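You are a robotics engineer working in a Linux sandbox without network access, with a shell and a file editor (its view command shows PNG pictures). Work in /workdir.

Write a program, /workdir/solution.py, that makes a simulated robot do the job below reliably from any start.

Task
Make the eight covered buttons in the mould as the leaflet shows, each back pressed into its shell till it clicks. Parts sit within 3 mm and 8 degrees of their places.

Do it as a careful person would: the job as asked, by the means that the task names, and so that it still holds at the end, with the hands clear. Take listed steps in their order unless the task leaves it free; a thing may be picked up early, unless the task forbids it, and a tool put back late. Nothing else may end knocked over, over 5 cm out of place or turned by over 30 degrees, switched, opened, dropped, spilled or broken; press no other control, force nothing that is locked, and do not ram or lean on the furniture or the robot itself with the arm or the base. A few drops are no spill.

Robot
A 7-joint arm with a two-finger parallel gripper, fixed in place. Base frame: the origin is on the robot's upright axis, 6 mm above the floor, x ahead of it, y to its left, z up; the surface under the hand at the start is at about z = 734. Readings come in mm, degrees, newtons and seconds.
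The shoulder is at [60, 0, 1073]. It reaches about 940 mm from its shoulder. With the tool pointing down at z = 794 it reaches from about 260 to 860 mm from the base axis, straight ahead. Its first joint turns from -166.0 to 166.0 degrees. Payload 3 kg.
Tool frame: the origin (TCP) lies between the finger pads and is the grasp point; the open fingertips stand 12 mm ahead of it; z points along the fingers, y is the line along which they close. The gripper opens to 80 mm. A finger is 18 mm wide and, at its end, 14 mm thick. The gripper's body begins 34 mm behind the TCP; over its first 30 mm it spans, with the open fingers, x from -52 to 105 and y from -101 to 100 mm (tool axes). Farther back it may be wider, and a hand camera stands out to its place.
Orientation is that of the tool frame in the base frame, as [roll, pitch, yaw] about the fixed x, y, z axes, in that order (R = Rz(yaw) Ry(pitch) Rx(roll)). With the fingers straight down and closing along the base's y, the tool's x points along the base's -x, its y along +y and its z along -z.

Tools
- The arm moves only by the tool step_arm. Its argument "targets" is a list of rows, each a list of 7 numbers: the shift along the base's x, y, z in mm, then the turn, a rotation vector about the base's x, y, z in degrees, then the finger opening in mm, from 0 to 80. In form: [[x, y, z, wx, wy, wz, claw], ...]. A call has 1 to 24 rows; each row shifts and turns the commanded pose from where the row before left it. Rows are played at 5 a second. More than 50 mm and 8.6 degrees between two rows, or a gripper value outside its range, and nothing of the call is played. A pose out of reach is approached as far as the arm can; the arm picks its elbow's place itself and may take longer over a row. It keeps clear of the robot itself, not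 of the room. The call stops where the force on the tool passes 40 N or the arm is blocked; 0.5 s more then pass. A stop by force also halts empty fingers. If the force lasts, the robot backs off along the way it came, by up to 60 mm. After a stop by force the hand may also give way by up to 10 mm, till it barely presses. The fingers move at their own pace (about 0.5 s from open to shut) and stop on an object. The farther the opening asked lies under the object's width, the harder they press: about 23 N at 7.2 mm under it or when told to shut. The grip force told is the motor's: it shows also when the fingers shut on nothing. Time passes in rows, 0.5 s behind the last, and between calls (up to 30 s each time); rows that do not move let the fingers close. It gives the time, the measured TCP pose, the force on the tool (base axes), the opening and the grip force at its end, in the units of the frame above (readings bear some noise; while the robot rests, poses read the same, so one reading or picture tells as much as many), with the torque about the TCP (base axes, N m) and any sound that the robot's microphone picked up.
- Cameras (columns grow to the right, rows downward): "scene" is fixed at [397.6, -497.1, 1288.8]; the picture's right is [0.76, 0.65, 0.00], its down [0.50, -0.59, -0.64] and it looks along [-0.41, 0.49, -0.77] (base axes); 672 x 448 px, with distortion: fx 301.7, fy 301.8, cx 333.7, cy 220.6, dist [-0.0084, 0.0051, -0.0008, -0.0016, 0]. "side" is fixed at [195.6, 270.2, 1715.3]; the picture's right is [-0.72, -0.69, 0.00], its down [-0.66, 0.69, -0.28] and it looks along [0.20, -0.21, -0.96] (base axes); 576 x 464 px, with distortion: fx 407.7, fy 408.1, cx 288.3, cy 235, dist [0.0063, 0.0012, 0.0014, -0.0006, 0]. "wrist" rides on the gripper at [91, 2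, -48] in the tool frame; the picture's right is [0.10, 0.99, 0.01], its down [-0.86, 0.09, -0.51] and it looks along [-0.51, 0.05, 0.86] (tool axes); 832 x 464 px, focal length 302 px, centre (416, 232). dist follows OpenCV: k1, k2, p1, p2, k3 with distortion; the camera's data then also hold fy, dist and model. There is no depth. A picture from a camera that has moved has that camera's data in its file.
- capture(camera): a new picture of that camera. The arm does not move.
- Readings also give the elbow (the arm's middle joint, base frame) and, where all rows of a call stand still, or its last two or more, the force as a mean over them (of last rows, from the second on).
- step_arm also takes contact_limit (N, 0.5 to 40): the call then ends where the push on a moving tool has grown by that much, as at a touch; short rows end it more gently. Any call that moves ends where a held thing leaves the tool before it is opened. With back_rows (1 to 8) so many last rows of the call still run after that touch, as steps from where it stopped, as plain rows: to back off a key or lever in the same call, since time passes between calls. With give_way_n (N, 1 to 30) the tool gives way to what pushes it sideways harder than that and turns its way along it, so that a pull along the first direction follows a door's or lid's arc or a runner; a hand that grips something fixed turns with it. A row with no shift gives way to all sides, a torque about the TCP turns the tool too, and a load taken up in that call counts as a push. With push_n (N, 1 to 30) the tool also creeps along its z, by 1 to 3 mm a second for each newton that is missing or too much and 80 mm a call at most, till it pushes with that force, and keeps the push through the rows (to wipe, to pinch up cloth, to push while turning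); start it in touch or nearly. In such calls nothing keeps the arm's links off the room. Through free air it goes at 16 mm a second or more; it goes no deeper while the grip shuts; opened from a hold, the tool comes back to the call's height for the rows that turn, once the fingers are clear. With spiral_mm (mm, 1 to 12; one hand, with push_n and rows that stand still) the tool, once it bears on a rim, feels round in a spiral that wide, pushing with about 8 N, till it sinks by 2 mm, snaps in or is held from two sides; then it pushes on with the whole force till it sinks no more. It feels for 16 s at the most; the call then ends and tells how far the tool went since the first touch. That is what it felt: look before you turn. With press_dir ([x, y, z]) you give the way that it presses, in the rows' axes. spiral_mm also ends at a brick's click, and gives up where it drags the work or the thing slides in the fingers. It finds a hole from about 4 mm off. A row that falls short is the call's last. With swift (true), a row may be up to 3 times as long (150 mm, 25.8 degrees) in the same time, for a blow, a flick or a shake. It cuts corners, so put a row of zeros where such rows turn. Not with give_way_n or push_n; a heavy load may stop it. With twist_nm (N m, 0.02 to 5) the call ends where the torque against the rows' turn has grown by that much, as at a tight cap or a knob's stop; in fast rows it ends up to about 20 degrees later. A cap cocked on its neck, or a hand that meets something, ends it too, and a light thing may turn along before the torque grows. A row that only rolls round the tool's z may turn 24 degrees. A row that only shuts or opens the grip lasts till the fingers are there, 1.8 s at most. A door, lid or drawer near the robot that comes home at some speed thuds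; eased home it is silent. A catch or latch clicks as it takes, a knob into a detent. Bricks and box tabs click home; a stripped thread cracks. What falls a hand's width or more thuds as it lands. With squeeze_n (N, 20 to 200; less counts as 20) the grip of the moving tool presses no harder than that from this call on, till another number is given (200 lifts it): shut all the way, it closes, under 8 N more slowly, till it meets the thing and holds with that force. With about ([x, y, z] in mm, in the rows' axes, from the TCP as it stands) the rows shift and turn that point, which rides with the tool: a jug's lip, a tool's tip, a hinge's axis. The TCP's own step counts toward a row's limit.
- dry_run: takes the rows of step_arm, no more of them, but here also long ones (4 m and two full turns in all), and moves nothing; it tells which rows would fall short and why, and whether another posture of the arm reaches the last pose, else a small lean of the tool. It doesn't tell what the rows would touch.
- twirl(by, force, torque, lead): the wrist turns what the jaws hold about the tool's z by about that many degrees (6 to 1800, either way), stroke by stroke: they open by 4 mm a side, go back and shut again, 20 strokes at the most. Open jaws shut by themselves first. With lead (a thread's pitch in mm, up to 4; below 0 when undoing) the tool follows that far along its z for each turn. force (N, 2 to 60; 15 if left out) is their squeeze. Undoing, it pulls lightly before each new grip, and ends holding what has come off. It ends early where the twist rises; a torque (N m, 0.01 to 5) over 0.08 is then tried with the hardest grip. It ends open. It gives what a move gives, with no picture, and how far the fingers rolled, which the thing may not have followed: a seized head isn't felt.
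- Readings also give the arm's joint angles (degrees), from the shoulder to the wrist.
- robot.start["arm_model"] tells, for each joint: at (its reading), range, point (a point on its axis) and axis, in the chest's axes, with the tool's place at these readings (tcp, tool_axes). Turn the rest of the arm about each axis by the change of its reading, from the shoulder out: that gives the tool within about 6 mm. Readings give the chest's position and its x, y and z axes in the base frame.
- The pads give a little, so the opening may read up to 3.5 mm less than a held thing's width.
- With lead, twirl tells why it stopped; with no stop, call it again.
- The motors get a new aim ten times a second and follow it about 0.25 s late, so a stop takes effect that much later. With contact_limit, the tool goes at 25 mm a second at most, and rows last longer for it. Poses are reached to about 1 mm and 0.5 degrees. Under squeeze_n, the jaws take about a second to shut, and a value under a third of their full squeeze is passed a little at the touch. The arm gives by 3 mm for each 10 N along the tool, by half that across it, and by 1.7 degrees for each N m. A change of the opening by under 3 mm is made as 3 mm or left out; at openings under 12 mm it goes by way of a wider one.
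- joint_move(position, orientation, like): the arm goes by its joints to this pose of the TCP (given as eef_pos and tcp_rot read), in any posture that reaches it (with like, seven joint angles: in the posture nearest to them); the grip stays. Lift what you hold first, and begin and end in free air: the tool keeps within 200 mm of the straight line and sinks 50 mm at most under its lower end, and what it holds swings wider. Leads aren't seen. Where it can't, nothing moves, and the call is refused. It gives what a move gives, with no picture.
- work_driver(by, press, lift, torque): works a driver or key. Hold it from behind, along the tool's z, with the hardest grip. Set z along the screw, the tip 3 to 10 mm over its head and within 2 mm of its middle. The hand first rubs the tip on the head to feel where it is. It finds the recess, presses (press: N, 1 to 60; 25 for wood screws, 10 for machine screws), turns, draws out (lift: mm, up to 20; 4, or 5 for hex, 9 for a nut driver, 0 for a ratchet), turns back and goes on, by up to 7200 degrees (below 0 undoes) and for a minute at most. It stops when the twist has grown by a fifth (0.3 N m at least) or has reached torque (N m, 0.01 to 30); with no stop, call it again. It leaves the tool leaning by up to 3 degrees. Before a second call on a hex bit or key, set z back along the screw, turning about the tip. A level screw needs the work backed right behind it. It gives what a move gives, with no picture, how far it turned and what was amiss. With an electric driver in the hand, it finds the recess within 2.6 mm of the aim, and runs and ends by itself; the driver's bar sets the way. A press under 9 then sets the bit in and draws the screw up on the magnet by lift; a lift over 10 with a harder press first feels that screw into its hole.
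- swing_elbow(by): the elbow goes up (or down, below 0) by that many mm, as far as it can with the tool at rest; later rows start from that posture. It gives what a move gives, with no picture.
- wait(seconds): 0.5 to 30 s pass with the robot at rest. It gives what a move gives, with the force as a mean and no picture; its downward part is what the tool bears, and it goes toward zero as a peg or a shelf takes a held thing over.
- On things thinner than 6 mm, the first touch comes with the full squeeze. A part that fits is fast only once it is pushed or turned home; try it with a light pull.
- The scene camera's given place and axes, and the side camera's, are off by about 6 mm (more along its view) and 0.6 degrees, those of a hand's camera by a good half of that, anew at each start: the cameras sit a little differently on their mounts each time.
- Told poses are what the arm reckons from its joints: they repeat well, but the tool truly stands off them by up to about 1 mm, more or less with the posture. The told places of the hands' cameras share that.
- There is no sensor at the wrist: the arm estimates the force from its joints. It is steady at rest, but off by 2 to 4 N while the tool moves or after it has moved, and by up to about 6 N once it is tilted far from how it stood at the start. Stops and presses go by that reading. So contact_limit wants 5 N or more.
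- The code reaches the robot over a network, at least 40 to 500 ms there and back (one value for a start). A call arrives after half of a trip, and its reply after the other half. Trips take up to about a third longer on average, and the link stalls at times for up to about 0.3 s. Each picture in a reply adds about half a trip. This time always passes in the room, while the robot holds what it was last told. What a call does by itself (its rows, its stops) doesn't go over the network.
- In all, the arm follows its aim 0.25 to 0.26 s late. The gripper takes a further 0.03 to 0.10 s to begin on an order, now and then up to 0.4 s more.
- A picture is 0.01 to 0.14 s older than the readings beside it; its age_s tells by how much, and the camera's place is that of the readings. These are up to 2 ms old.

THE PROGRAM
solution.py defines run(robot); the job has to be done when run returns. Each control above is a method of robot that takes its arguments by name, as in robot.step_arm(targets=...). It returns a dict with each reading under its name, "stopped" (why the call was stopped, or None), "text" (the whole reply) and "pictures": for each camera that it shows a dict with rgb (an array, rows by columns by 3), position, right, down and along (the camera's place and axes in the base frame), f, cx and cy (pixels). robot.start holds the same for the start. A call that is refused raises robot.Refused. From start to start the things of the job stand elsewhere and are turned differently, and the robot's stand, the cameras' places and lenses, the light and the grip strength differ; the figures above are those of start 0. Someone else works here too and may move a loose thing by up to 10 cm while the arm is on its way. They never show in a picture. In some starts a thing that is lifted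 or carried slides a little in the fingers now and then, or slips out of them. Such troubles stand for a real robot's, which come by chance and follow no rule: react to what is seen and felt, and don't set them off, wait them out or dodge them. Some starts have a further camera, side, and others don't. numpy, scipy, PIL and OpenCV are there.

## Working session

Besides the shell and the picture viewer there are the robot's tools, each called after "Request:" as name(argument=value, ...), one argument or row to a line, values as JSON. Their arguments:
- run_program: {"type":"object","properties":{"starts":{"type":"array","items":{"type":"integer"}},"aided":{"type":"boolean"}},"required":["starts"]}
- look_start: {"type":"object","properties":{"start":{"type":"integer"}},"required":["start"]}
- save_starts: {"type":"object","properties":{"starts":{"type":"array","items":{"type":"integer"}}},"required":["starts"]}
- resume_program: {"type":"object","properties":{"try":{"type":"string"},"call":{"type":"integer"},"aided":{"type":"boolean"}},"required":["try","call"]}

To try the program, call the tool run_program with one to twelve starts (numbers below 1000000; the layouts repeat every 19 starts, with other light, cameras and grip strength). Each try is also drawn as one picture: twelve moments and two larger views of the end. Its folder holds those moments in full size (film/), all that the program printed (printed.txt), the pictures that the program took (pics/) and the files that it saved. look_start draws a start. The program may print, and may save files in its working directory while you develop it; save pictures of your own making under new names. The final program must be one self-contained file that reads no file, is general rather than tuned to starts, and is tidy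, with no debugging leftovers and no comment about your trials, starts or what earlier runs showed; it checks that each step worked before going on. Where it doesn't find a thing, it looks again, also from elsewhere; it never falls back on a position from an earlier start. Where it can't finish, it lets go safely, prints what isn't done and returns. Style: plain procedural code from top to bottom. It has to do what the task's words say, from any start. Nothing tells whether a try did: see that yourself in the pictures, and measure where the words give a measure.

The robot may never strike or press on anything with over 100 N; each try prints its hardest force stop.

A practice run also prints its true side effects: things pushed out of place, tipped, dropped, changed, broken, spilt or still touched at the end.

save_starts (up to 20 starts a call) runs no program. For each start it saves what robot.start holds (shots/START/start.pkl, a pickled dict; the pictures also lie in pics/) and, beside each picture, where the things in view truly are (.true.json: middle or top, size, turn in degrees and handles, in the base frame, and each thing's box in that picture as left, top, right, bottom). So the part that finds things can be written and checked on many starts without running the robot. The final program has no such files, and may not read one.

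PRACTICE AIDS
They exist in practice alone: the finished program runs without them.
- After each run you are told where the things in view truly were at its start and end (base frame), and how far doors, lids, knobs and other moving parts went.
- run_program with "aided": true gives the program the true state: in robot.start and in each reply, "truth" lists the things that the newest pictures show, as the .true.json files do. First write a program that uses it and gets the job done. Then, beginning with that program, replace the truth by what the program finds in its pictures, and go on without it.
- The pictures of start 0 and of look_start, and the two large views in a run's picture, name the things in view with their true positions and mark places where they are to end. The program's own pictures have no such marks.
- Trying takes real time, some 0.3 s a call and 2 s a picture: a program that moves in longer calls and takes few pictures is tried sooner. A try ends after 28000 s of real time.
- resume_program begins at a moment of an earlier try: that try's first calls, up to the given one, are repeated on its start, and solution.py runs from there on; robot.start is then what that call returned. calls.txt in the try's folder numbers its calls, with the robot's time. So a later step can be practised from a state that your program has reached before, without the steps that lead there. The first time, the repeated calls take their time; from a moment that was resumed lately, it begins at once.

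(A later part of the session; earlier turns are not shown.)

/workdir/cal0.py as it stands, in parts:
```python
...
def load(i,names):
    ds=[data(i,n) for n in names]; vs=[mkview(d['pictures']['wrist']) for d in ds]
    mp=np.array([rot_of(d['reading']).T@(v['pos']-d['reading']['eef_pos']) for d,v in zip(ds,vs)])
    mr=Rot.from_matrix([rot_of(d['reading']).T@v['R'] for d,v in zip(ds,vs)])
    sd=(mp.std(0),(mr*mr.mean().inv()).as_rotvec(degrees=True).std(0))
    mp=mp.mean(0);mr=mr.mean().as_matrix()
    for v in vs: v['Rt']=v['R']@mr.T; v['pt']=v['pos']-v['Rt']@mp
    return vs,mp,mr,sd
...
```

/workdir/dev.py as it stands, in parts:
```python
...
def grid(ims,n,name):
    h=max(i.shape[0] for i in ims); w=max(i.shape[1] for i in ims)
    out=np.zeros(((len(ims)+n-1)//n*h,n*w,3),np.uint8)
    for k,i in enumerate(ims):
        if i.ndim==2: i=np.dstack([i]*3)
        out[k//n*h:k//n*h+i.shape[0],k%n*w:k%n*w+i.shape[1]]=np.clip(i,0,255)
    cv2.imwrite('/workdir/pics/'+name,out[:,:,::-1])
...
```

Request:
run_program(
  starts=[0],
  aided=true,
)

```text
start 0: the program ran to its end; ended at 233 s after 171 calls; force stops 0; side effects: none; picture: runs/007_start0/film.png
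truly, at the start (base frame, mm): large button shell middle [343.0, 293.0, 740.0], turned -103.0 degrees; medium button shell middle [456.0, -250.0, 740.0], turned -79.0 degrees; large button shell middle [228.0, -297.0, 740.0], turned -133.0 degrees; small button shell middle [354.0, -274.0, 740.0], turned 131.0 degrees; medium button shell middle [568.0, 74.0, 740.0], turned 76.0 degrees; small button shell middle [536.0, -267.0, 740.0], turned 147.0 degrees; medium button shell middle [377.0, 240.0, 740.0], turned -74.0 degrees; large button shell middle [420.0, 169.0, 740.0], turned 65.0 degrees; large button back middle [538.0, 130.0, 741.0], turned -30.0 degrees; medium button back middle [307.0, 181.0, 741.0], turned 59.0 degrees; large button back middle [309.0, -224.0, 741.0], turned -41.0 degrees; small button back middle [528.0, 220.0, 741.0], turned 168.0 degrees; medium button back middle [444.0, -304.0, 741.0], turned -35.0 degrees; small button back middle [483.0, 134.0, 741.0], turned 12.0 degrees; medium button back middle [310.0, -131.0, 741.0], turned 88.0 degrees; large button back middle [542.0, -175.0, 741.0], turned -162.0 degrees
truly, at the end (base frame, mm): large button shell middle [473.0, -63.0, 753.0], turned -101.0 degrees; medium button shell middle [416.0, -59.0, 753.0], turned -72.0 degrees; large button shell middle [228.0, -297.0, 740.0], turned -133.0 degrees; small button shell middle [468.0, -119.0, 753.0], turned 131.0 degrees; medium button shell middle [568.0, 74.0, 740.0], turned 76.0 degrees; small button shell middle [422.0, -4.0, 753.0], turned 149.0 degrees; medium button shell middle [426.0, 52.0, 753.0], turned -72.0 degrees; large button shell middle [482.0, 47.0, 753.0], turned 63.0 degrees; large button back middle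 [473.0, -63.0, 762.0], turned 86.0 degrees; medium button back middle [416.0, -59.0, 762.0], turned 85.0 degrees; large button back middle [482.0, 47.0, 762.0], turned -95.0 degrees; small button back middle [422.0, -4.0, 762.0], turned -95.0 degrees; medium button back middle [426.0, 52.0, 762.0], turned -95.0 degrees; small button back middle [468.0, -119.0, 762.0], turned 86.0 degrees; medium button back middle [310.0, -131.0, 741.0], turned 88.0 degrees; large button back middle [542.0, -175.0, 741.0], turned -162.0 degrees
```

```bash
cd /workdir; ls; cat geo.py; cat mouldf.py; cat motion.py
```

```text
M0.pkl
base.py
cal0.pkl
cal0.py
dev.py
geo.py
motion.py
mouldf.py
pics
runs
shots
solution.py
start0
t1.py
t2.py
import numpy as np, cv2
from scipy.spatial.transform import Rotation as Rot
from scipy.optimize import least_squares
from scipy import ndimage as ndi
def mkview(p):
    A=np.array([p['right'],p['down'],p['along']],float).T
    u,_,vt=np.linalg.svd(A)
    return dict(rgb=p['rgb'].astype(np.float32),pos=np.array(p['position'],float),R=u@vt,f=p['f'],c=np.array([p['cx']-.5,p['cy']-.5]))
def project(v,P):
    q=(np.asarray(P,float)-v['pos'])@v['R']
    return q[...,:2]/np.maximum(q[...,2:],1e-3)*v['f']+v['c']
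def on_plane(v,uv,z):
    uv=np.asarray(uv,float)
    d=np.concatenate([(uv-v['c'])/v['f'],np.ones(uv.shape[:-1]+(1,))],-1)@v['R'].T
    return v['pos']+d*((z-v['pos'][2])/d[...,2])[...,None]
def sample(v,P,img=None):
    uv=np.clip(project(v,P),-1e4,1e4).astype(np.float32)
    return cv2.remap(v['rgb'] if img is None else img,uv[...,0],uv[...,1],cv2.INTER_LINEAR)
def top_view(v,c,z,hx,hy,res,yaw=0):
    a,b=np.meshgrid(np.arange(-hx,hx+1e-6,res),np.arange(-hy,hy+1e-6,res),indexing='ij')
    co,si=np.cos(np.radians(yaw)),np.sin(np.radians(yaw))
    P=np.stack([c[0]+a*co-b*si,c[1]+a*si+b*co,np.full_like(a,z,dtype=float)],-1)
    return sample(v,P),P
PITCH = 58.0
SHELL_R = np.array([19.0, 16.0, 13.0])
WELL_XY = np.array([(a, b) for a in (-.5, .5) for b in (-1.5, -.5, .5, 1.5)]) * PITCH
WELL_SIZE = np.array([0, 1, 2, 1, 2, 0, 1, 0])
def spot_mould(v, z):
    foot = v['pos'][:2] + 250 * v['R'][:2, 2] / np.linalg.norm(v['R'][:2, 2])
    im, P = top_view(v, foot, z, 520, 520, 1.5)
    g = im.mean(2)
    ratio = g / (cv2.morphologyEx(g, cv2.MORPH_CLOSE, np.ones((35, 35))) + 1)
    blobs = []
    for level in (.62, .74, .84):
        for c in cv2.findContours((ratio < level).astype(np.uint8), cv2.RETR_LIST, cv2.CHAIN_APPROX_NONE)[0]:
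            area = cv2.contourArea(c)
            (b, a), r = cv2.minEnclosingCircle(c)
            if 6 < r < 20 and area > .72 * np.pi * r * r and ratio[int(a), int(b)] < level:
                p = complex(*(P[0, 0, :2] + 1.5 * np.array([a, b])))
                if all(abs(p - q) > 10 for q, _ in blobs):
                    blobs.append((p, 1.5 * np.sqrt(area / np.pi) + .75))
    if len(blobs) < 6:
        return None
    at, rad = np.array([b[0] for b in blobs]), np.array([b[1] for b in blobs])
    model = WELL_XY @ [1, 1j]
    best = None
    for p in at:
        for q in at[(abs(at - p) > .75 * PITCH) & (abs(at - p) < 1.3 * PITCH)]:
            for k in (0, 1, 2, 4, 5, 6):
                turn = (q - p) / (1j * PITCH)
                gap = abs((p + (model - model[k]) * turn)[:, None] - at)
                hit, near = gap.min(1) < 8, gap.argmin(1)
                if hit.sum() < 6:
                    continue
                (turn, mid), *_ = np.linalg.lstsq(np.c_[model[hit], np.ones(hit.sum())], at[near[hit]], rcond=None)
                miss = abs(mid + model[hit] * turn - at[near[hit]]).mean()
                size = rad[near[hit]] / abs(turn) - SHELL_R[WELL_SIZE[hit]] - 1
                score = hit.sum() - miss - 2 * size.std()
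                if miss < 2 and size.std() < 1.2 and abs(size.mean()) < 3 and (best is None or score > best['score']):
                    best = dict(score=score, n=hit.sum(), xy=np.array([mid.real, mid.imag]), z=z, yaw=np.degrees(np.angle(turn)), scale=abs(turn), px=project(v, np.c_[at[near].real, at[near].imag, np.full(8, z)]), hit=hit, miss=miss, size=size)
    return best
import pickle
S = {}
def log(*a, **k):
    with open('log.txt','a') as f: print(*a, file=f, **k)
def wrap(a, period=360.0):
    return (a + period / 2) % period - period / 2
def heading(deg):
    return np.array([np.cos(np.radians(deg)), np.sin(np.radians(deg))])
def bearing(p):
    return np.degrees(np.arctan2(p[1], p[0]))
def rot_of(r): return Rot.from_euler('xyz', r['tcp_rot'], degrees=True).as_matrix()
def down(yaw, pitch=0.0):
    return Rot.from_euler('yz', [pitch, yaw], degrees=True).as_matrix() @ np.diag([-1.0, 1, -1])
def brief(r):
    return ' '.join(f'{k[:5]}={r.get(k)}' for k in ('time','eef_pos','tcp_rot','wrist_force','opening','finger_force','stopped'))+' '+str({k:v for k,v in r.items() if k not in ('stopped', 'text', 'time', 'eef_pos', 'tcp_rot', 'wrist_force', 'ft_torque', 'opening', 'finger_force', 'joint angles', 'elbow', "joints allow a turn about the tool's z of", 'chest position', 'chest axes', 'truth', 'pictures')})
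def play(robot, rows, **kw):
    for k in range(0, len(rows), 24):
        S['r'] = r = robot.step_arm(targets=[[float(x) for x in row] for row in rows[k:k+24]], **kw)
        if r['stopped']: break
    log('  e', np.round(r['eef_pos']-S['p'],1), r['wrist_force'][2], r.get('heard',''), r['stopped'] or '')
    if r['stopped']: S['p']=np.array(r['eef_pos'])
    return r
def begin(robot):
    S['r'] = robot.start; S['p'] = np.array(robot.start['eef_pos']); S['R'] = rot_of(robot.start)
def move(robot, p, yaw, claw, pitch=0, step=45, tail=0, **kw):
    p = np.array(p, float); p0, R0 = S['p'], S['R']
    y0 = bearing(R0[:2, 1]) - 90
    q0 = np.degrees(np.arcsin(R0[2, 0]))
    y0 = bearing(p0) + 45 + wrap(y0 - bearing(p0) - 45)
    y1 = bearing(p) + 45 + wrap(yaw - bearing(p) - 45)
    n = int(max(1, np.ceil(np.linalg.norm(p - p0) / step), np.ceil(np.hypot(y1 - y0, pitch - q0) / 8)))
    rows = []
    for t in np.arange(1, n + 1) / n:
        pk, Rk = p0 + t * (p - p0), down(y0 + t * (y1 - y0), q0 + t * (pitch - q0))
        row = np.round([*(pk - S['p']), *Rot.from_matrix(Rk @ S['R'].T).as_rotvec(degrees=True), claw], 1)
        rows.append(row)
        S['p'], S['R'] = S['p'] + row[:3], Rot.from_rotvec(row[3:6], degrees=True).as_matrix() @ S['R']
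    log('z', np.round(p[2], 1), n, end='')
    return play(robot, rows + [[0] * 6 + [claw]] * tail, **kw)
def snap(robot, name, cam='wrist'):
    r = robot.capture(camera=cam)
    r['reading'] = S['r']
    pickle.dump(r, open(name + '.pkl', 'wb'))
    return r
```

```bash
cd /workdir; cat dev.py; cat cal0.py; cat t2.py; cat solution.py; cut -c1-400 runs/007_start0/log.txt | head -100
```

```text
import pickle, json, glob, os
import numpy as np, cv2
def truth(i):
    th={}
    for c in ['scene','wrist','side']:
        p=f'/workdir/shots/{i}/pics/000_{c}.true.json'
        if os.path.exists(p):
            for t in json.load(open(p))['things']:
                th[(t['name'],tuple(t['centre']))]=t
    return sorted(th.values(), key=lambda t:(t['name'],t['centre']))
def start(i): return pickle.load(open(f'/workdir/shots/{i}/start.pkl','rb'))
def loadpic(path):
    d=json.load(open(path.replace('.png','.json')))
    d={k:(np.array(v) if isinstance(v,list) else v) for k,v in d.items()}
    d['rgb']=cv2.imread(path)[:,:,::-1].copy()
    return d
def grid(ims,n,name):
    h=max(i.shape[0] for i in ims); w=max(i.shape[1] for i in ims)
    out=np.zeros(((len(ims)+n-1)//n*h,n*w,3),np.uint8)
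    for k,i in enumerate(ims):
        if i.ndim==2: i=np.dstack([i]*3)
        out[k//n*h:k//n*h+i.shape[0],k%n*w:k%n*w+i.shape[1]]=np.clip(i,0,255)
    cv2.imwrite('/workdir/pics/'+name,out[:,:,::-1])
def data(i,n):
    return pickle.load(open(f'/workdir/runs/{"004" if i<10 else "005"}_start{i}/{n}.pkl','rb'))
def table_z(i): return truth(i)[0]['foot_top_z'][0]
from dev import *; from geo import *
exec(open('mouldf.py').read())
np.set_printoptions(precision=2,suppress=True,linewidth=200)
def rot_of(r): return Rot.from_euler('xyz', r['tcp_rot'], degrees=True).as_matrix()
def find_edges(img, uv, n, reach):
    t=np.arange(-reach-1,reach+1.01,.25)
    q=(uv[:,None]+t[None,:,None]*n[:,None])
    tan=n[:,::-1]*[1,-1]
    prof=sum(ndi.map_coordinates(img,(q+k*tan[:,None]).transpose(2,0,1)[::-1],order=1) for k in (-1,0,1))/3
    g=-ndi.gaussian_filter1d(prof,2.4,axis=1,order=1)*4
    k=g[:,4:-4].argmax(1)+4; i=np.arange(len(k))
    a,b,c=g[i,k-1],g[i,k],g[i,k+1]
    off=t[k]+.25*np.clip(.5*(a-c)/np.minimum(a-2*b+c,-1e-6),-1,1)
    ok=(b>3)&(k>4)&(k<len(t)-5)&(q.min(1)>2).all(1)&(q.max(1)<np.array(img.shape[::-1])-3).all(1)
    return uv+off[:,None]*n,ok
ang=np.arange(48)*np.pi/24
def model(c=1.3,dr=1.0,W=(58,116)):
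    P=[];N=[];K=[]
    for s in (-1,1):
        for t in np.linspace(-110,110,80): P.append((s*W[0],t,0));N.append((s,0,0));K.append(0)
        for t in np.linspace(-54,54,50):
            if abs(t)>20: P.append((t,s*W[1],0));N.append((0,s,0));K.append(0)
    for w,k in zip(WELL_XY,WELL_SIZE):
        for a in ang:
            d=np.array([np.cos(a),np.sin(a)]); P.append((*(w+(SHELL_R[k]+dr)*d),-c));N.append((*-d,0));K.append(1)
    return np.array(P),np.array(N),np.array(K)
def load(i,names):
    ds=[data(i,n) for n in names]; vs=[mkview(d['pictures']['wrist']) for d in ds]
    mp=np.array([rot_of(d['reading']).T@(v['pos']-d['reading']['eef_pos']) for d,v in zip(ds,vs)])
    mr=Rot.from_matrix([rot_of(d['reading']).T@v['R'] for d,v in zip(ds,vs)])
    sd=(mp.std(0),(mr*mr.mean().inv()).as_rotvec(degrees=True).std(0))
    mp=mp.mean(0);mr=mr.mean().as_matrix()
    for v in vs: v['Rt']=v['R']@mr.T; v['pt']=v['pos']-v['Rt']@mp
    return vs,mp,mr,sd
def calib(i,names,free=False):
    vs,mp,mr,sd=load(i,names)
    ms=[spot_mould(v,table_z(i)+23) for v in vs]
    m=[m for m in ms if m][0]
    def cams(x):
        return [dict(v,pos=v['pt']+v['Rt']@(mp+x[:3]),R=v['Rt']@Rot.from_rotvec(x[3:6],degrees=True).as_matrix()@mr) for v in vs]
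    def RM(x): return Rot.from_euler('xyz',[x[11],x[12],x[9]],degrees=True).as_matrix()
    def world(x,P): return x[6:9]+x[10]*P@RM(x).T
    x=np.r_[np.zeros(6),m['xy'],m['z'],m['yaw'],m['scale'],0,0,0, 1.7,.4,58,116]
    x0=x.copy()
    def prior(x): return np.r_[x[:3]/4,x[3:6]/.5,x[11:13]/.1,x[13]/.3,(x[14:]-x0[14:])/(1 if free else .001)]
    def f0(x):
        return np.r_[np.concatenate([(project(v,world(x,np.c_[WELL_XY,np.full(8,-1.5)]))-m['px'])[m['hit']].ravel() for v,m in zip(cams(x),ms) if m]),prior(x)]
    x=least_squares(f0,x,loss='soft_l1').x
    for reach in (4,2):
        P,N,K=model(x[14],x[15],x[16:18]); obs=[]
        for v in cams(x):
            Q=world(x,P); Nw=N@RM(x).T; d=Q-v['pos']; sl=(d*Nw).sum(1)/-d[:,2]
            uv=project(v,Q); t=project(v,Q+.1*np.cross([0,0,1],Nw))-uv; n=t[:,::-1]*[1,-1]; n/=np.linalg.norm(n,axis=1)[:,None]
            n*=np.sign(((project(v,Q+Nw)-uv)*n).sum(1))[:,None]
            e,ok=find_edges(v['rgb'].mean(2)*.5+.5*v['rgb'][...,2],uv,n,reach)
            ok&=np.where(K==0,sl>.02,(sl>.0)&(sl<.9))
            obs.append((ok,e[ok],n[ok]))
        def f1(x):
            Q=world(x,model(x[14],x[15],x[16:18])[0] if free else P)
            return np.r_[np.concatenate([((project(v,Q[ok])-e)*n).sum(1)+x[13] for v,(ok,e,n) in zip(cams(x),obs)]),prior(x)]
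        x=least_squares(f1,x,loss='soft_l1',f_scale=.5,x_scale='jac').x
    r=f1(x)[:-13]
    return x,r,cams(x),mp+x[:3],Rot.from_rotvec(x[3:6],degrees=True).as_matrix()@mr,sd
if __name__=='__main__':
    for i in range(0,19,2):
        x,r,_,_,_,sd=calib(i,['s0','c0','c1','c2','c3','c4'],True)
        print(i,x[:6],'h',(x[8]-table_z(i)).round(1),x[10].round(3),x[11:],len(r),np.median(abs(r)).round(2),*sd)
from cal0 import *
C=pickle.load(open('cal0.pkl','rb'))
_told={}
def calview(i,pic):
    if i not in _told: _told[i]=load(i,['s0','c0','c1','c2','c3','c4'])[1:3]
    mp0,mr0=_told[i]; x,mp,mr=C[i]
    v=mkview(pic); Rt=v['R']@mr0.T; pt=v['pos']-Rt@mp0
    return dict(v,pos=pt+Rt@mp,R=Rt@mr,Rt=Rt,pt=pt)
def L(run,n): return calview(0,pickle.load(open(f'runs/{run}_start0/{n}.pkl','rb'))['pictures']['wrist'])
if __name__=='__main__':
    s=C[0][0][10]; tz=C[0][0][8]-20*s
    a=np.linspace(0,2*np.pi,60)
    def show(v,c,circles,box=None):
        c=np.array(c,float); u=project(v,c+[0,0,5]); k=5 if np.linalg.norm(v['pos']-c)<135 else 5
        M=np.array([[k,0,330-k*u[0]],[0,k,260-k*u[1]]])
        im=cv2.warpAffine(v['rgb'],M,(660,520),flags=cv2.INTER_CUBIC); im=np.clip(im,0,255)**.7*255**.3
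        for r,h in circles:
            for p in project(v,c+s*np.c_[r*np.cos(a),r*np.sin(a),a*0+h]): cv2.circle(im,tuple(np.round(M@np.r_[p,1]).astype(int)),1,(255,0,0),-1)
        if box is not None:
            R=Rot.from_euler('z',box,degrees=True).as_matrix()
            for p in project(v,c+s*np.array([(x,y,z) for x in (-6,6) for y in (-2,2) for z in (3,14.5)])@R.T): cv2.circle(im,tuple(np.round(M@np.r_[p,1]).astype(int)),2,(0,0,255),-1)
        return im
    from scipy.optimize import minimize
    def fit(v,c,circles):
        g=np.log(v['rgb']+15); gm=np.sqrt(sum(ndi.gaussian_gradient_magnitude(g[...,k],1)**2 for k in range(3)))
        def f(x): return -sum(np.sqrt(ndi.map_coordinates(gm,project(v,np.r_[x,c[2]]+s*np.c_[r*np.cos(a),r*np.sin(a),a*0+h]).T[::-1],order=1)).sum() for r,h in circles)
        best=min((minimize(f,np.array(c[:2])+d,method='Nelder-Mead',options=dict(initial_simplex=np.array(c[:2])+d+np.array([[0,0],[.5,0],[0,.5]]))) for d in np.array([[0,0],[1,0],[0,1],[-1,0],[0,-1]])),key=lambda r:r.fun)
        print(best.x); return np.r_[best.x,c[2]]
    def shell(R): return [(R,1),(R,10.5),(R-1.6,10.7),(R-1.6,7),(R/2,7),(R/2,5.5)]
    def back(R): return [(R,.2),(R,2.8)]
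    ims=[]
    for n,c,ci,b in [('j',(420,169),shell(19),None),('j',(377,240),shell(16),None),('h',(354,-274),shell(13),None),('h',(309,-224),back(17),-41),('i',(309,-224),back(17),-41),('i',(310,-131),back(14),88)]:
        v=L('002',n); ims.append(show(v,fit(v,(*c,tz),ci),ci,b))
    grid(ims,3,'t.png')
    v=L('002','a')
    ims=[]
    for i in (0,13):
        m=C[i][0]
        for n in ('s0','s1','s2','leaf'):
            v=calview(i,data(i,n)['pictures']['wrist']); ims.append(v)
    sift=cv2.SIFT_create(contrastThreshold=.01)
    for i in (0,5,13,15):
        m=C[i][0]; Rm=Rot.from_euler('z',m[9],degrees=True).as_matrix(); o=np.r_[m[6:8],m[8]-20*m[10]]
        vs=[calview(i,data(i,n)['pictures']['wrist']) for n in ('s0','s1','s2','leaf','c3','c0','c1')]
        F=[sift.detectAndCompute(v['rgb'].mean(2).astype(np.uint8),None) for v in vs]; pts=[]
        for p in range(7):
          for q in range(p):
            for m1,m2 in cv2.BFMatcher().knnMatch(F[p][1],F[q][1],k=2):
                if m1.distance<.7*m2.distance:
                    d=[on_plane(vs[k],F[k][0][j].pt,vs[k]['pos'][2]-1)-vs[k]['pos'] for k,j in ((p,m1.queryIdx),(q,m1.trainIdx))]
                    t,res,*_=np.linalg.lstsq(np.c_[d[0],-d[1]],vs[q]['pos']-vs[p]['pos'],rcond=None)
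                    if len(res) and res[0]<1 and t[0]>0: pts.append((vs[p]['pos']+t[0]*d[0]-o)@Rm)
        pts=np.array(pts); l=pts[(pts[:,0]>170)&(abs(pts[:,1])<230)&(pts[:,2]>10)&(pts[:,0]<450)]
        r=least_squares(lambda x:l[:,0]-x[0]-x[1]*l[:,1]-x[2]*l[:,2],[200,0,.5],loss='cauchy').x
        print(i,'leaflet',r,len(l),l[:,2].max(),'cushion',np.sort(pts[(pts[:,1]>340)&(pts[:,1]<520)&(abs(pts[:,0])<130),2])[-6:],'cones',np.sort(pts[(pts[:,1]<-380)&(pts[:,1]>-600)&(pts[:,0]<250),2])[-4:])
import numpy as np, cv2
from scipy.spatial.transform import Rotation as Rot
from scipy.optimize import least_squares
from scipy import ndimage as ndi
def mkview(p):
    A=np.array([p['right'],p['down'],p['along']],float).T
    u,_,vt=np.linalg.svd(A)
    return dict(rgb=p['rgb'].astype(np.float32),pos=np.array(p['position'],float),R=u@vt,f=p['f'],c=np.array([p['cx']-.5,p['cy']-.5]))
def project(v,P):
    q=(np.asarray(P,float)-v['pos'])@v['R']
    return q[...,:2]/np.maximum(q[...,2:],1e-3)*v['f']+v['c']
def on_plane(v,uv,z):
    uv=np.asarray(uv,float)
    d=np.concatenate([(uv-v['c'])/v['f'],np.ones(uv.shape[:-1]+(1,))],-1)@v['R'].T
    return v['pos']+d*((z-v['pos'][2])/d[...,2])[...,None]
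def sample(v,P,img=None):
    uv=np.clip(project(v,P),-1e4,1e4).astype(np.float32)
    return cv2.remap(v['rgb'] if img is None else img,uv[...,0],uv[...,1],cv2.INTER_LINEAR)
def top_view(v,c,z,hx,hy,res,yaw=0):
    a,b=np.meshgrid(np.arange(-hx,hx+1e-6,res),np.arange(-hy,hy+1e-6,res),indexing='ij')
    co,si=np.cos(np.radians(yaw)),np.sin(np.radians(yaw))
    P=np.stack([c[0]+a*co-b*si,c[1]+a*si+b*co,np.full_like(a,z,dtype=float)],-1)
    return sample(v,P),P
PITCH = 58.0
SHELL_R = np.array([19.0, 16.0, 13.0])
WELL_XY = np.array([(a, b) for a in (-.5, .5) for b in (-1.5, -.5, .5, 1.5)]) * PITCH
WELL_SIZE = np.array([0, 1, 2, 1, 2, 0, 1, 0])
def spot_mould(v, z):
    foot = v['pos'][:2] + 250 * v['R'][:2, 2] / np.linalg.norm(v['R'][:2, 2])
    im, P = top_view(v, foot, z, 520, 520, 1.5)
    g = im.mean(2)
    ratio = g / (cv2.morphologyEx(g, cv2.MORPH_CLOSE, np.ones((35, 35))) + 1)
    blobs = []
    for level in (.62, .74, .84):
        for c in cv2.findContours((ratio < level).astype(np.uint8), cv2.RETR_LIST, cv2.CHAIN_APPROX_NONE)[0]:
            area = cv2.contourArea(c)
            (b, a), r = cv2.minEnclosingCircle(c)
            if 6 < r < 20 and area > .72 * np.pi * r * r and ratio[int(a), int(b)] < level:
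                p = complex(*(P[0, 0, :2] + 1.5 * np.array([a, b])))
                if all(abs(p - q) > 10 for q, _ in blobs):
                    blobs.append((p, 1.5 * np.sqrt(area / np.pi) + .75))
    if len(blobs) < 6:
        return None
    at, rad = np.array([b[0] for b in blobs]), np.array([b[1] for b in blobs])
    model = WELL_XY @ [1, 1j]
    best = None
    for p in at:
        for q in at[(abs(at - p) > .75 * PITCH) & (abs(at - p) < 1.3 * PITCH)]:
            for k in (0, 1, 2, 4, 5, 6):
                turn = (q - p) / (1j * PITCH)
                gap = abs((p + (model - model[k]) * turn)[:, None] - at)
                hit, near = gap.min(1) < 8, gap.argmin(1)
                if hit.sum() < 6:
                    continue
                (turn, mid), *_ = np.linalg.lstsq(np.c_[model[hit], np.ones(hit.sum())], at[near[hit]], rcond=None)
                miss = abs(mid + model[hit] * turn - at[near[hit]]).mean()
                size = rad[near[hit]] / abs(turn) - SHELL_R[WELL_SIZE[hit]] - 1
                score = hit.sum() - miss - 2 * size.std()
                if miss < 2 and size.std() < 1.2 and abs(size.mean()) < 3 and (best is None or score > best['score']):
                    best = dict(score=score, n=hit.sum(), xy=np.array([mid.real, mid.imag]), z=z, yaw=np.degrees(np.angle(turn)), scale=abs(turn), px=project(v, np.c_[at[near].real, at[near].imag, np.full(8, z)]), hit=hit, miss=miss, size=size)
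    return best
import pickle
S = {}
def log(*a, **k):
    with open('log.txt','a') as f: print(*a, file=f, **k)
def wrap(a, period=360.0):
    return (a + period / 2) % period - period / 2
def heading(deg):
    return np.array([np.cos(np.radians(deg)), np.sin(np.radians(deg))])
def bearing(p):
    return np.degrees(np.arctan2(p[1], p[0]))
def rot_of(r): return Rot.from_euler('xyz', r['tcp_rot'], degrees=True).as_matrix()
def down(yaw, pitch=0.0):
    return Rot.from_euler('yz', [pitch, yaw], degrees=True).as_matrix() @ np.diag([-1.0, 1, -1])
def brief(r):
    return ' '.join(f'{k[:5]}={r.get(k)}' for k in ('time','eef_pos','tcp_rot','wrist_force','opening','finger_force','stopped'))+' '+str({k:v for k,v in r.items() if k not in ('stopped', 'text', 'time', 'eef_pos', 'tcp_rot', 'wrist_force', 'ft_torque', 'opening', 'finger_force', 'joint angles', 'elbow', "joints allow a turn about the tool's z of", 'chest position', 'chest axes', 'truth', 'pictures')})
def play(robot, rows, **kw):
    for k in range(0, len(rows), 24):
        S['r'] = r = robot.step_arm(targets=[[float(x) for x in row] for row in rows[k:k+24]], **kw)
        if r['stopped']: break
    log('  e', np.round(r['eef_pos']-S['p'],1), r['wrist_force'][2], r.get('heard',''), r['stopped'] or '')
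    if r['stopped']: S['p']=np.array(r['eef_pos'])
    return r
def begin(robot):
    S['r'] = robot.start; S['p'] = np.array(robot.start['eef_pos']); S['R'] = rot_of(robot.start)
def move(robot, p, yaw, claw, pitch=0, step=45, tail=0, **kw):
    p = np.array(p, float); p0, R0 = S['p'], S['R']
    y0 = bearing(R0[:2, 1]) - 90
    q0 = np.degrees(np.arcsin(R0[2, 0]))
    y0 = bearing(p0) + 45 + wrap(y0 - bearing(p0) - 45)
    y1 = bearing(p) + 45 + wrap(yaw - bearing(p) - 45)
    n = int(max(1, np.ceil(np.linalg.norm(p - p0) / step), np.ceil(np.hypot(y1 - y0, pitch - q0) / 8)))
    rows = []
    for t in np.arange(1, n + 1) / n:
        pk, Rk = p0 + t * (p - p0), down(y0 + t * (y1 - y0), q0 + t * (pitch - q0))
        row = np.round([*(pk - S['p']), *Rot.from_matrix(Rk @ S['R'].T).as_rotvec(degrees=True), claw], 1)
        rows.append(row)
        S['p'], S['R'] = S['p'] + row[:3], Rot.from_rotvec(row[3:6], degrees=True).as_matrix() @ S['R']
    log('z', np.round(p[2], 1), n, end='')
    return play(robot, rows + [[0] * 6 + [claw]] * tail, **kw)
def snap(robot, name, cam='wrist'):
    r = robot.capture(camera=cam)
    r['reading'] = S['r']
    pickle.dump(r, open(name + '.pkl', 'wb'))
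    return r
MX= [447.5906294320373, -34.077197775174156, 753.5419065460541, -4.816750820144698, 0.963336324464437]

def run(robot):
    begin(robot)
    mx,my,mz,myaw,s=MX
    mz+=.5
    W=[np.array([mx,my])+s*(a*heading(myaw)+b*heading(myaw+90)) for a,b in WELL_XY]
    tz=mz-20*s
    move(robot,[380,300,mz+80],60,80); snap(robot,'p0')
    move(robot,[460,290,mz+80],90,80); snap(robot,'p1')
    move(robot,[400,-290,mz+100],-80,80); snap(robot,'p2')
    move(robot,[520,-290,mz+100],-90,80); snap(robot,'p3')
    log(robot.dry_run(targets=[[400,0,0,0,0,0,80],[-400,0,0,0,0,0,80],[0,0,0,0,0,-100,80]]))
    log(robot.dry_run(targets=[[40,0,0,0,0,0,80]]))
    log(robot.dry_run(targets=[[0,290,0,0,0,90,80],[-310,0,-100,0,0,0,80]]))
    for n,(xy,w,d,off) in enumerate([((420,169),7,36.5,(1.5,0)),((354,-274),4,25,(0,1.5)),((343,293),5,36.5,(0,2.5)),((536,-267),2,25,(2.5,0)),((456,-250),1,31,(-3.5,0)),((377,240),3,31,(0,0))]):
        y=myaw; t=W[w]+off
        move(robot,[*xy,mz+40],y,d+10)
        move(robot,[*xy,tz+16.5],y,d+10,step=15)
        play(robot,[[0]*6+[d-12]]); log(S['r']['opening'],S['r']['finger_force'])
        move(robot,[*xy,mz+30],y,d-12)
        move(robot,[*t,mz+30],y,d-12)
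        move(robot,[*t,mz+18],y,d-12,step=6)
        move(robot,[*t,mz+13],y,d-12,step=1,tail=2)
        play(robot,[[0]*6+[d+5]])
        move(robot,[*t,mz+40],y,d+5); snap(robot,f'e{n}')
    for n,(xy,w,y,off) in enumerate([((309,-224),7,139,(1,0)),((483,134),4,12,(0,1)),((538,130),5,-30,(0,1.6)),((528,220),2,-12,(1.6,0)),((307,181),1,59,(-2.2,0)),((444,-304),3,55,(0,0))]):
        t=W[w]+off
        move(robot,[*xy,mz+40],y,20)
        move(robot,[*xy,tz+17],y,20,step=15); snap(robot,f'f{n}')
        r=play(robot,[[0]*7]); log(S['r']['opening'],S['r']['finger_force'])
        move(robot,[*xy,mz+40],y,0)
        y=myaw+(90 if n<5 else 0)
        move(robot,[*t,mz+40],y,0)
        move(robot,[*t,mz+24],y,0,step=6); snap(robot,f'h{n}')
        for k in range(5):
            r=move(robot,[*t,mz+18-2*k],y,0,step=1,tail=2)
            if r.get('heard') or r['wrist_force'][2]>26 or r['stopped']: break
        snap(robot,f'i{n}')
        move(robot,r['eef_pos'],y,0,step=3)
        play(robot,[[0]*6+[20]])
        move(robot,[*W[w],mz+40],y,20); snap(robot,f'j{n}')
    move(robot,[mx,my,mz+60],myaw,80); snap(robot,'k')
z 834.0 13  e [-0.4 -0.2  0.5] -1.2  
z 834.0 4  e [0.3 0.1 0. ] -0.3  
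z 854.0 22  e [-0.4 -0.6 -0.1] -1.4  
z 854.0 3  e [0.7 0.4 0.3] -0.5  
{'stopped': None, 'text': 'would fall short: row 1, 2 (row 1: the arm is stretched; short by 106.0 mm and 0.0 degrees; another posture of the arm reaches the last pose)', 'would fall short': 'row 1, 2 (row 1: the arm is stretched; short by 106.0 mm and 0.0 degrees; another posture of the arm reaches the last pose)', 'truth': [{'name': 'large button shell', 'centre': [343.0, 293.0, 740.0], 'size': 
{'stopped': None, 'text': 'every row is in reach', 'every row is in reach': '', 'truth': [{'name': 'large button shell', 'centre': [343.0, 293.0, 740.0], 'size': [36.0, 36.0, 11.0], 'yaw': -103.0, 'tilt': 0, 'foot_top_z': [734.0, 745.0]}, {'name': 'medium button shell', 'centre': [456.0, -250.0, 740.0], 'size': [31.0, 31.0, 11.0], 'yaw': -79.0, 'tilt': 0, 'foot_top_z': [734.0, 745.0]}, {'name': 'l
{'stopped': None, 'text': "would fall short: row 2 (row 2: the arm would meet the robot's body; short by 60.0 mm and 0.0 degrees; no clear posture reaches the last pose from here)", 'would fall short': "row 2 (row 2: the arm would meet the robot's body; short by 60.0 mm and 0.0 degrees; no clear posture reaches the last pose from here)", 'truth': [{'name': 'large button shell', 'centre': [343.0, 2
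z 794.0 11  e [-0.1  0.3  0. ] -2.1  
z 751.3 3  e [-0.3 -0.3  0. ] -0.2  
  e [-0.2 -0.4  0. ] -0.2  
33.1 20.9
z 784.0 1  e [-0.2 -0.1  0.4] -0.2  
z 784.0 4  e [-0.2 -0.9 -0.3] -0.7  
z 772.0 2  e [0.2 0.2 0.1] -1.4  
z 767.0 5  e [-0.2 -0.2  0.5] 2.1  
  e [-0.2 -0.2  0.5] 0.1  
z 794.0 1  e [-0.4 -0.2 -0.1] -0.6  
z 794.0 8  e [-0.  -0.5  0.3] -0.4  
z 751.3 3  e [ 0.1 -0.2  0.4] -0.1  
  e [ 0.1 -0.1  0.4] -0.2  
22.3 21.3
z 784.0 1  e [-1.  -0.4 -0.2] -0.5  
z 784.0 5  e [-0.1 -1.1 -0.3] -1.7  
z 772.0 2  e [ 0.4 -0.5  0.1] 0.1  
z 767.0 5  e [ 0.1 -0.7  0.4] 0.1  
  e [ 0.1 -0.7  0.4] 0.0  
z 794.0 1  e [-0.6  0.4  0.4] -1.3  
z 794.0 10  e [ 0.7 -0.7  0.2] -0.2  
z 751.3 3  e [0.1 0.  0.1] -0.2  
  e [ 0.1 -0.1  0.1] -0.1  
32.7 19.1
z 784.0 1  e [-0.5  0.3  0.2] -1.3  
z 784.0 9  e [-0.3 -1.   0.4] -0.2  
z 772.0 2  e [-0.1 -0.2  0.6] -0.3  
z 767.0 5  e [-0.2  0.1  0.3] -0.2  
  e [-0.2  0.1  0.3] -0.2  
z 794.0 1  e [-0.5  0.   0.5] -1.8  
z 794.0 5  e [0.7 0.1 0.1] -0.4  
z 751.3 3  e [ 0.2 -0.1  0.3] -0.6  
  e [0.  0.  0.3] -0.6  
22.2 22.6
z 784.0 1  e [-0.3  0.6 -0.3] -1.8  
z 784.0 7  e [ 0.4 -0.8  0.2] -0.3  
z 772.0 2  e [ 0.5 -0.8 -0.2] 0.0  
z 767.0 5  e [-0.2 -0.7  0.5] 1.1  
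  e [-0.3 -0.9 -0.6] -0.8  
z 794.0 1  e [0.3 0.2 0.7] -1.0  
z 794.0 6  e [-0.4 -0.2  0.7] -1.8  
z 751.3 3  e [0.2 0.  0. ] -0.7  
  e [-0.2  0.  -0.1] -1.3  
27.6 19.6
z 784.0 1  e [-0.1  0.2  0.2] -1.1  
z 784.0 5  e [-0.2  0.4  0.2] -0.8  
z 772.0 2  e [-0.3 -0.6 -0.3] 0.6  
z 767.0 5  e [-0.3  0.1  1.8] 3.4  
  e [-0.3 -0.1 -0.4] -0.4  
z 794.0 1  e [0.1 0.1 0.5] -0.4  
z 794.0 7  e [ 0.7 -0.8 -0.2] -0.5  
z 751.3 3  e [-0.2  0.3  0.6] -1.4  
  e [-0.2  0.3  0.6] -1.1  
27.4 20.4
z 784.0 1  e [ 0.1 -0.2  0.6] -0.9  
z 784.0 5  e [-0.2 -0.5 -0.1] -1.8  
z 772.0 2  e [-0.3 -0.1 -0.1] 0.2  
z 767.0 5  e [-0.2 -0.6  0. ] -0.1  
  e [-0.2 -0.6  0. ] -0.1  
z 794.0 1  e [ 0.  -0.4 -0.1] -1.6  
z 794.0 18  e [-0.1 -0.2  0.6] -0.8  
z 751.8 3  e [ 0.2 -0.4 -0.3] -0.9  
  e [ 0.2 -0.3  0. ] -0.9  
3.1 23.8
z 794.0 1  e [-0.3 -0.1  0.6] -1.0  
z 794.0 8  e [0.1 0.4 0.5] -0.7  
z 778.0 3  e [-0.3  0.2  0. ] 0.1  
z 772.0 6  e [ 0.3 -0.4  1.4] 3.5  
z 770.0 2  e [ 0.4 -0.4  3.3] 9.5  
z 768.0 2  e [ 0.5 -0.4  5.2] 15.4  
z 766.0 2  e [-0.4 -0.3  6.1] 18.7 snap 
z 772.1 3  e [-0.1  0.   0. ] 0.3  
  e [0. 0. 0.] 0.0  
z 794.0 1  e [ 0.2 -0.3  0.1] -1.8  
z 794.0 10  e [0.3 0.4 0.5] -0.6  
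z 751.8 3  e [ 0.3  0.2 -0.2] 0.2  
  e [0.2 0.1 0. ] 0.3  
3.1 23.2
z 794.0 1  e [-0.1 -0.3  0.2] -1.6  
z 794.0 10  e [-0.3 -0.4 -0.2] 0.4  
z 778.0 3  e [-0.4 -0.1  0.4] -1.7  
z 772.0 6  e [ 0.2 -0.5  1.2] 2.6  
z 770.0 2  e [ 0.4 -0.5  3. ] 8.4  
z 768.0 2  e [ 0.4 -0.4  4.8] 14.1  
z 766.0 2  e [ 0.5 -0.9  5.9] 16.2 snap 
z 771.9 2  e [-0.  -0.1  0. ] 0.5  
  e [-0.  -0.2  0. ] 0.6  
z 794.0 1  e [-0.3  0.4  0.1] -1.1  
z 794.0 15  e [0.2 0.9 0. ] -1.8  
z 751.8 3  e [-0.3  0.4 -0.4] -0.3  
  e [-0.2  0.2 -0.1] 0.5  
3.1 23.4
z 794.0 1  e [-0.1 -0.1  0.1] -1.9  
```

```bash
cd /workdir; cut -c1-100 runs/007_start0/log.txt | tail -n +101 | grep -E "snap|z 76|z 77|^[0-9]"; cat > t3.py <<'E'
from dev import *
def P(n): return pickle.load(open(f'runs/007_start0/{n}.pkl','rb'))['pictures']['wrist']['rgb']
grid([P(n) for n in ['p0','p1','p2','p3','e5','k']],2,'t.png')
E
python3 t3.py; nproc; free -g; python3 -c "import cv2,scipy,numpy;print(cv2.__version__,scipy.__version__,numpy.__version__)"; pip list 2>/dev/null | head -50
```

```text
z 778.0 3  e [-0.3  0.2  0.4] -1.3  
z 772.0 6  e [ 0.1 -0.1  2.6] 5.5  
z 770.0 2  e [ 0.1 -1.8  2. ] 4.3 snap 
z 772.0 1  e [-0.1 -0.1  0. ] 0.6  
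3.1 22.8
z 778.0 3  e [-0.1  0.   0.7] 0.1  
z 772.0 6  e [-0.5 -0.2  1.3] 3.0  
z 770.0 2  e [-0.3 -0.3  3.2] 11.5  
z 768.0 2  e [-0.9 -0.5  4. ] 15.2 snap 
z 772.0 2  e [-0.2 -0.1  0.1] -0.5  
3.1 23.4
z 778.0 3  e [-0.  -0.2 -0.1] -1.0  
z 772.0 6  e [-0.1  0.2  2.6] 6.9  
z 770.0 2  e [ 1.2 -0.7  2.7] 9.1  
z 768.0 2  e [ 1.6 -0.4  4.7] 13.0  
z 766.0 2  e [ 1.7 -0.8  5.5] 16.6 snap 
z 771.5 2  e [ 0.1 -0.1  0.1] -0.2  
10.8 22.9
z 778.0 3  e [0.2 0.5 0.2] -1.6  
z 772.0 6  e [ 0.9 -0.4  1.9] 3.8  
z 770.0 2  e [0.6 0.1 3. ] 8.4  
z 768.0 2  e [ 0.5 -0.1  3.5] 11.3 snap 
z 771.5 2  e [ 0.3  0.  -0. ] 0.1  
2
               total        used        free      shared  buff/cache   available
Mem:               3           0           3           0           0           3
Swap:              0           0           0
4.12.0 1.16.1 2.3.5
```

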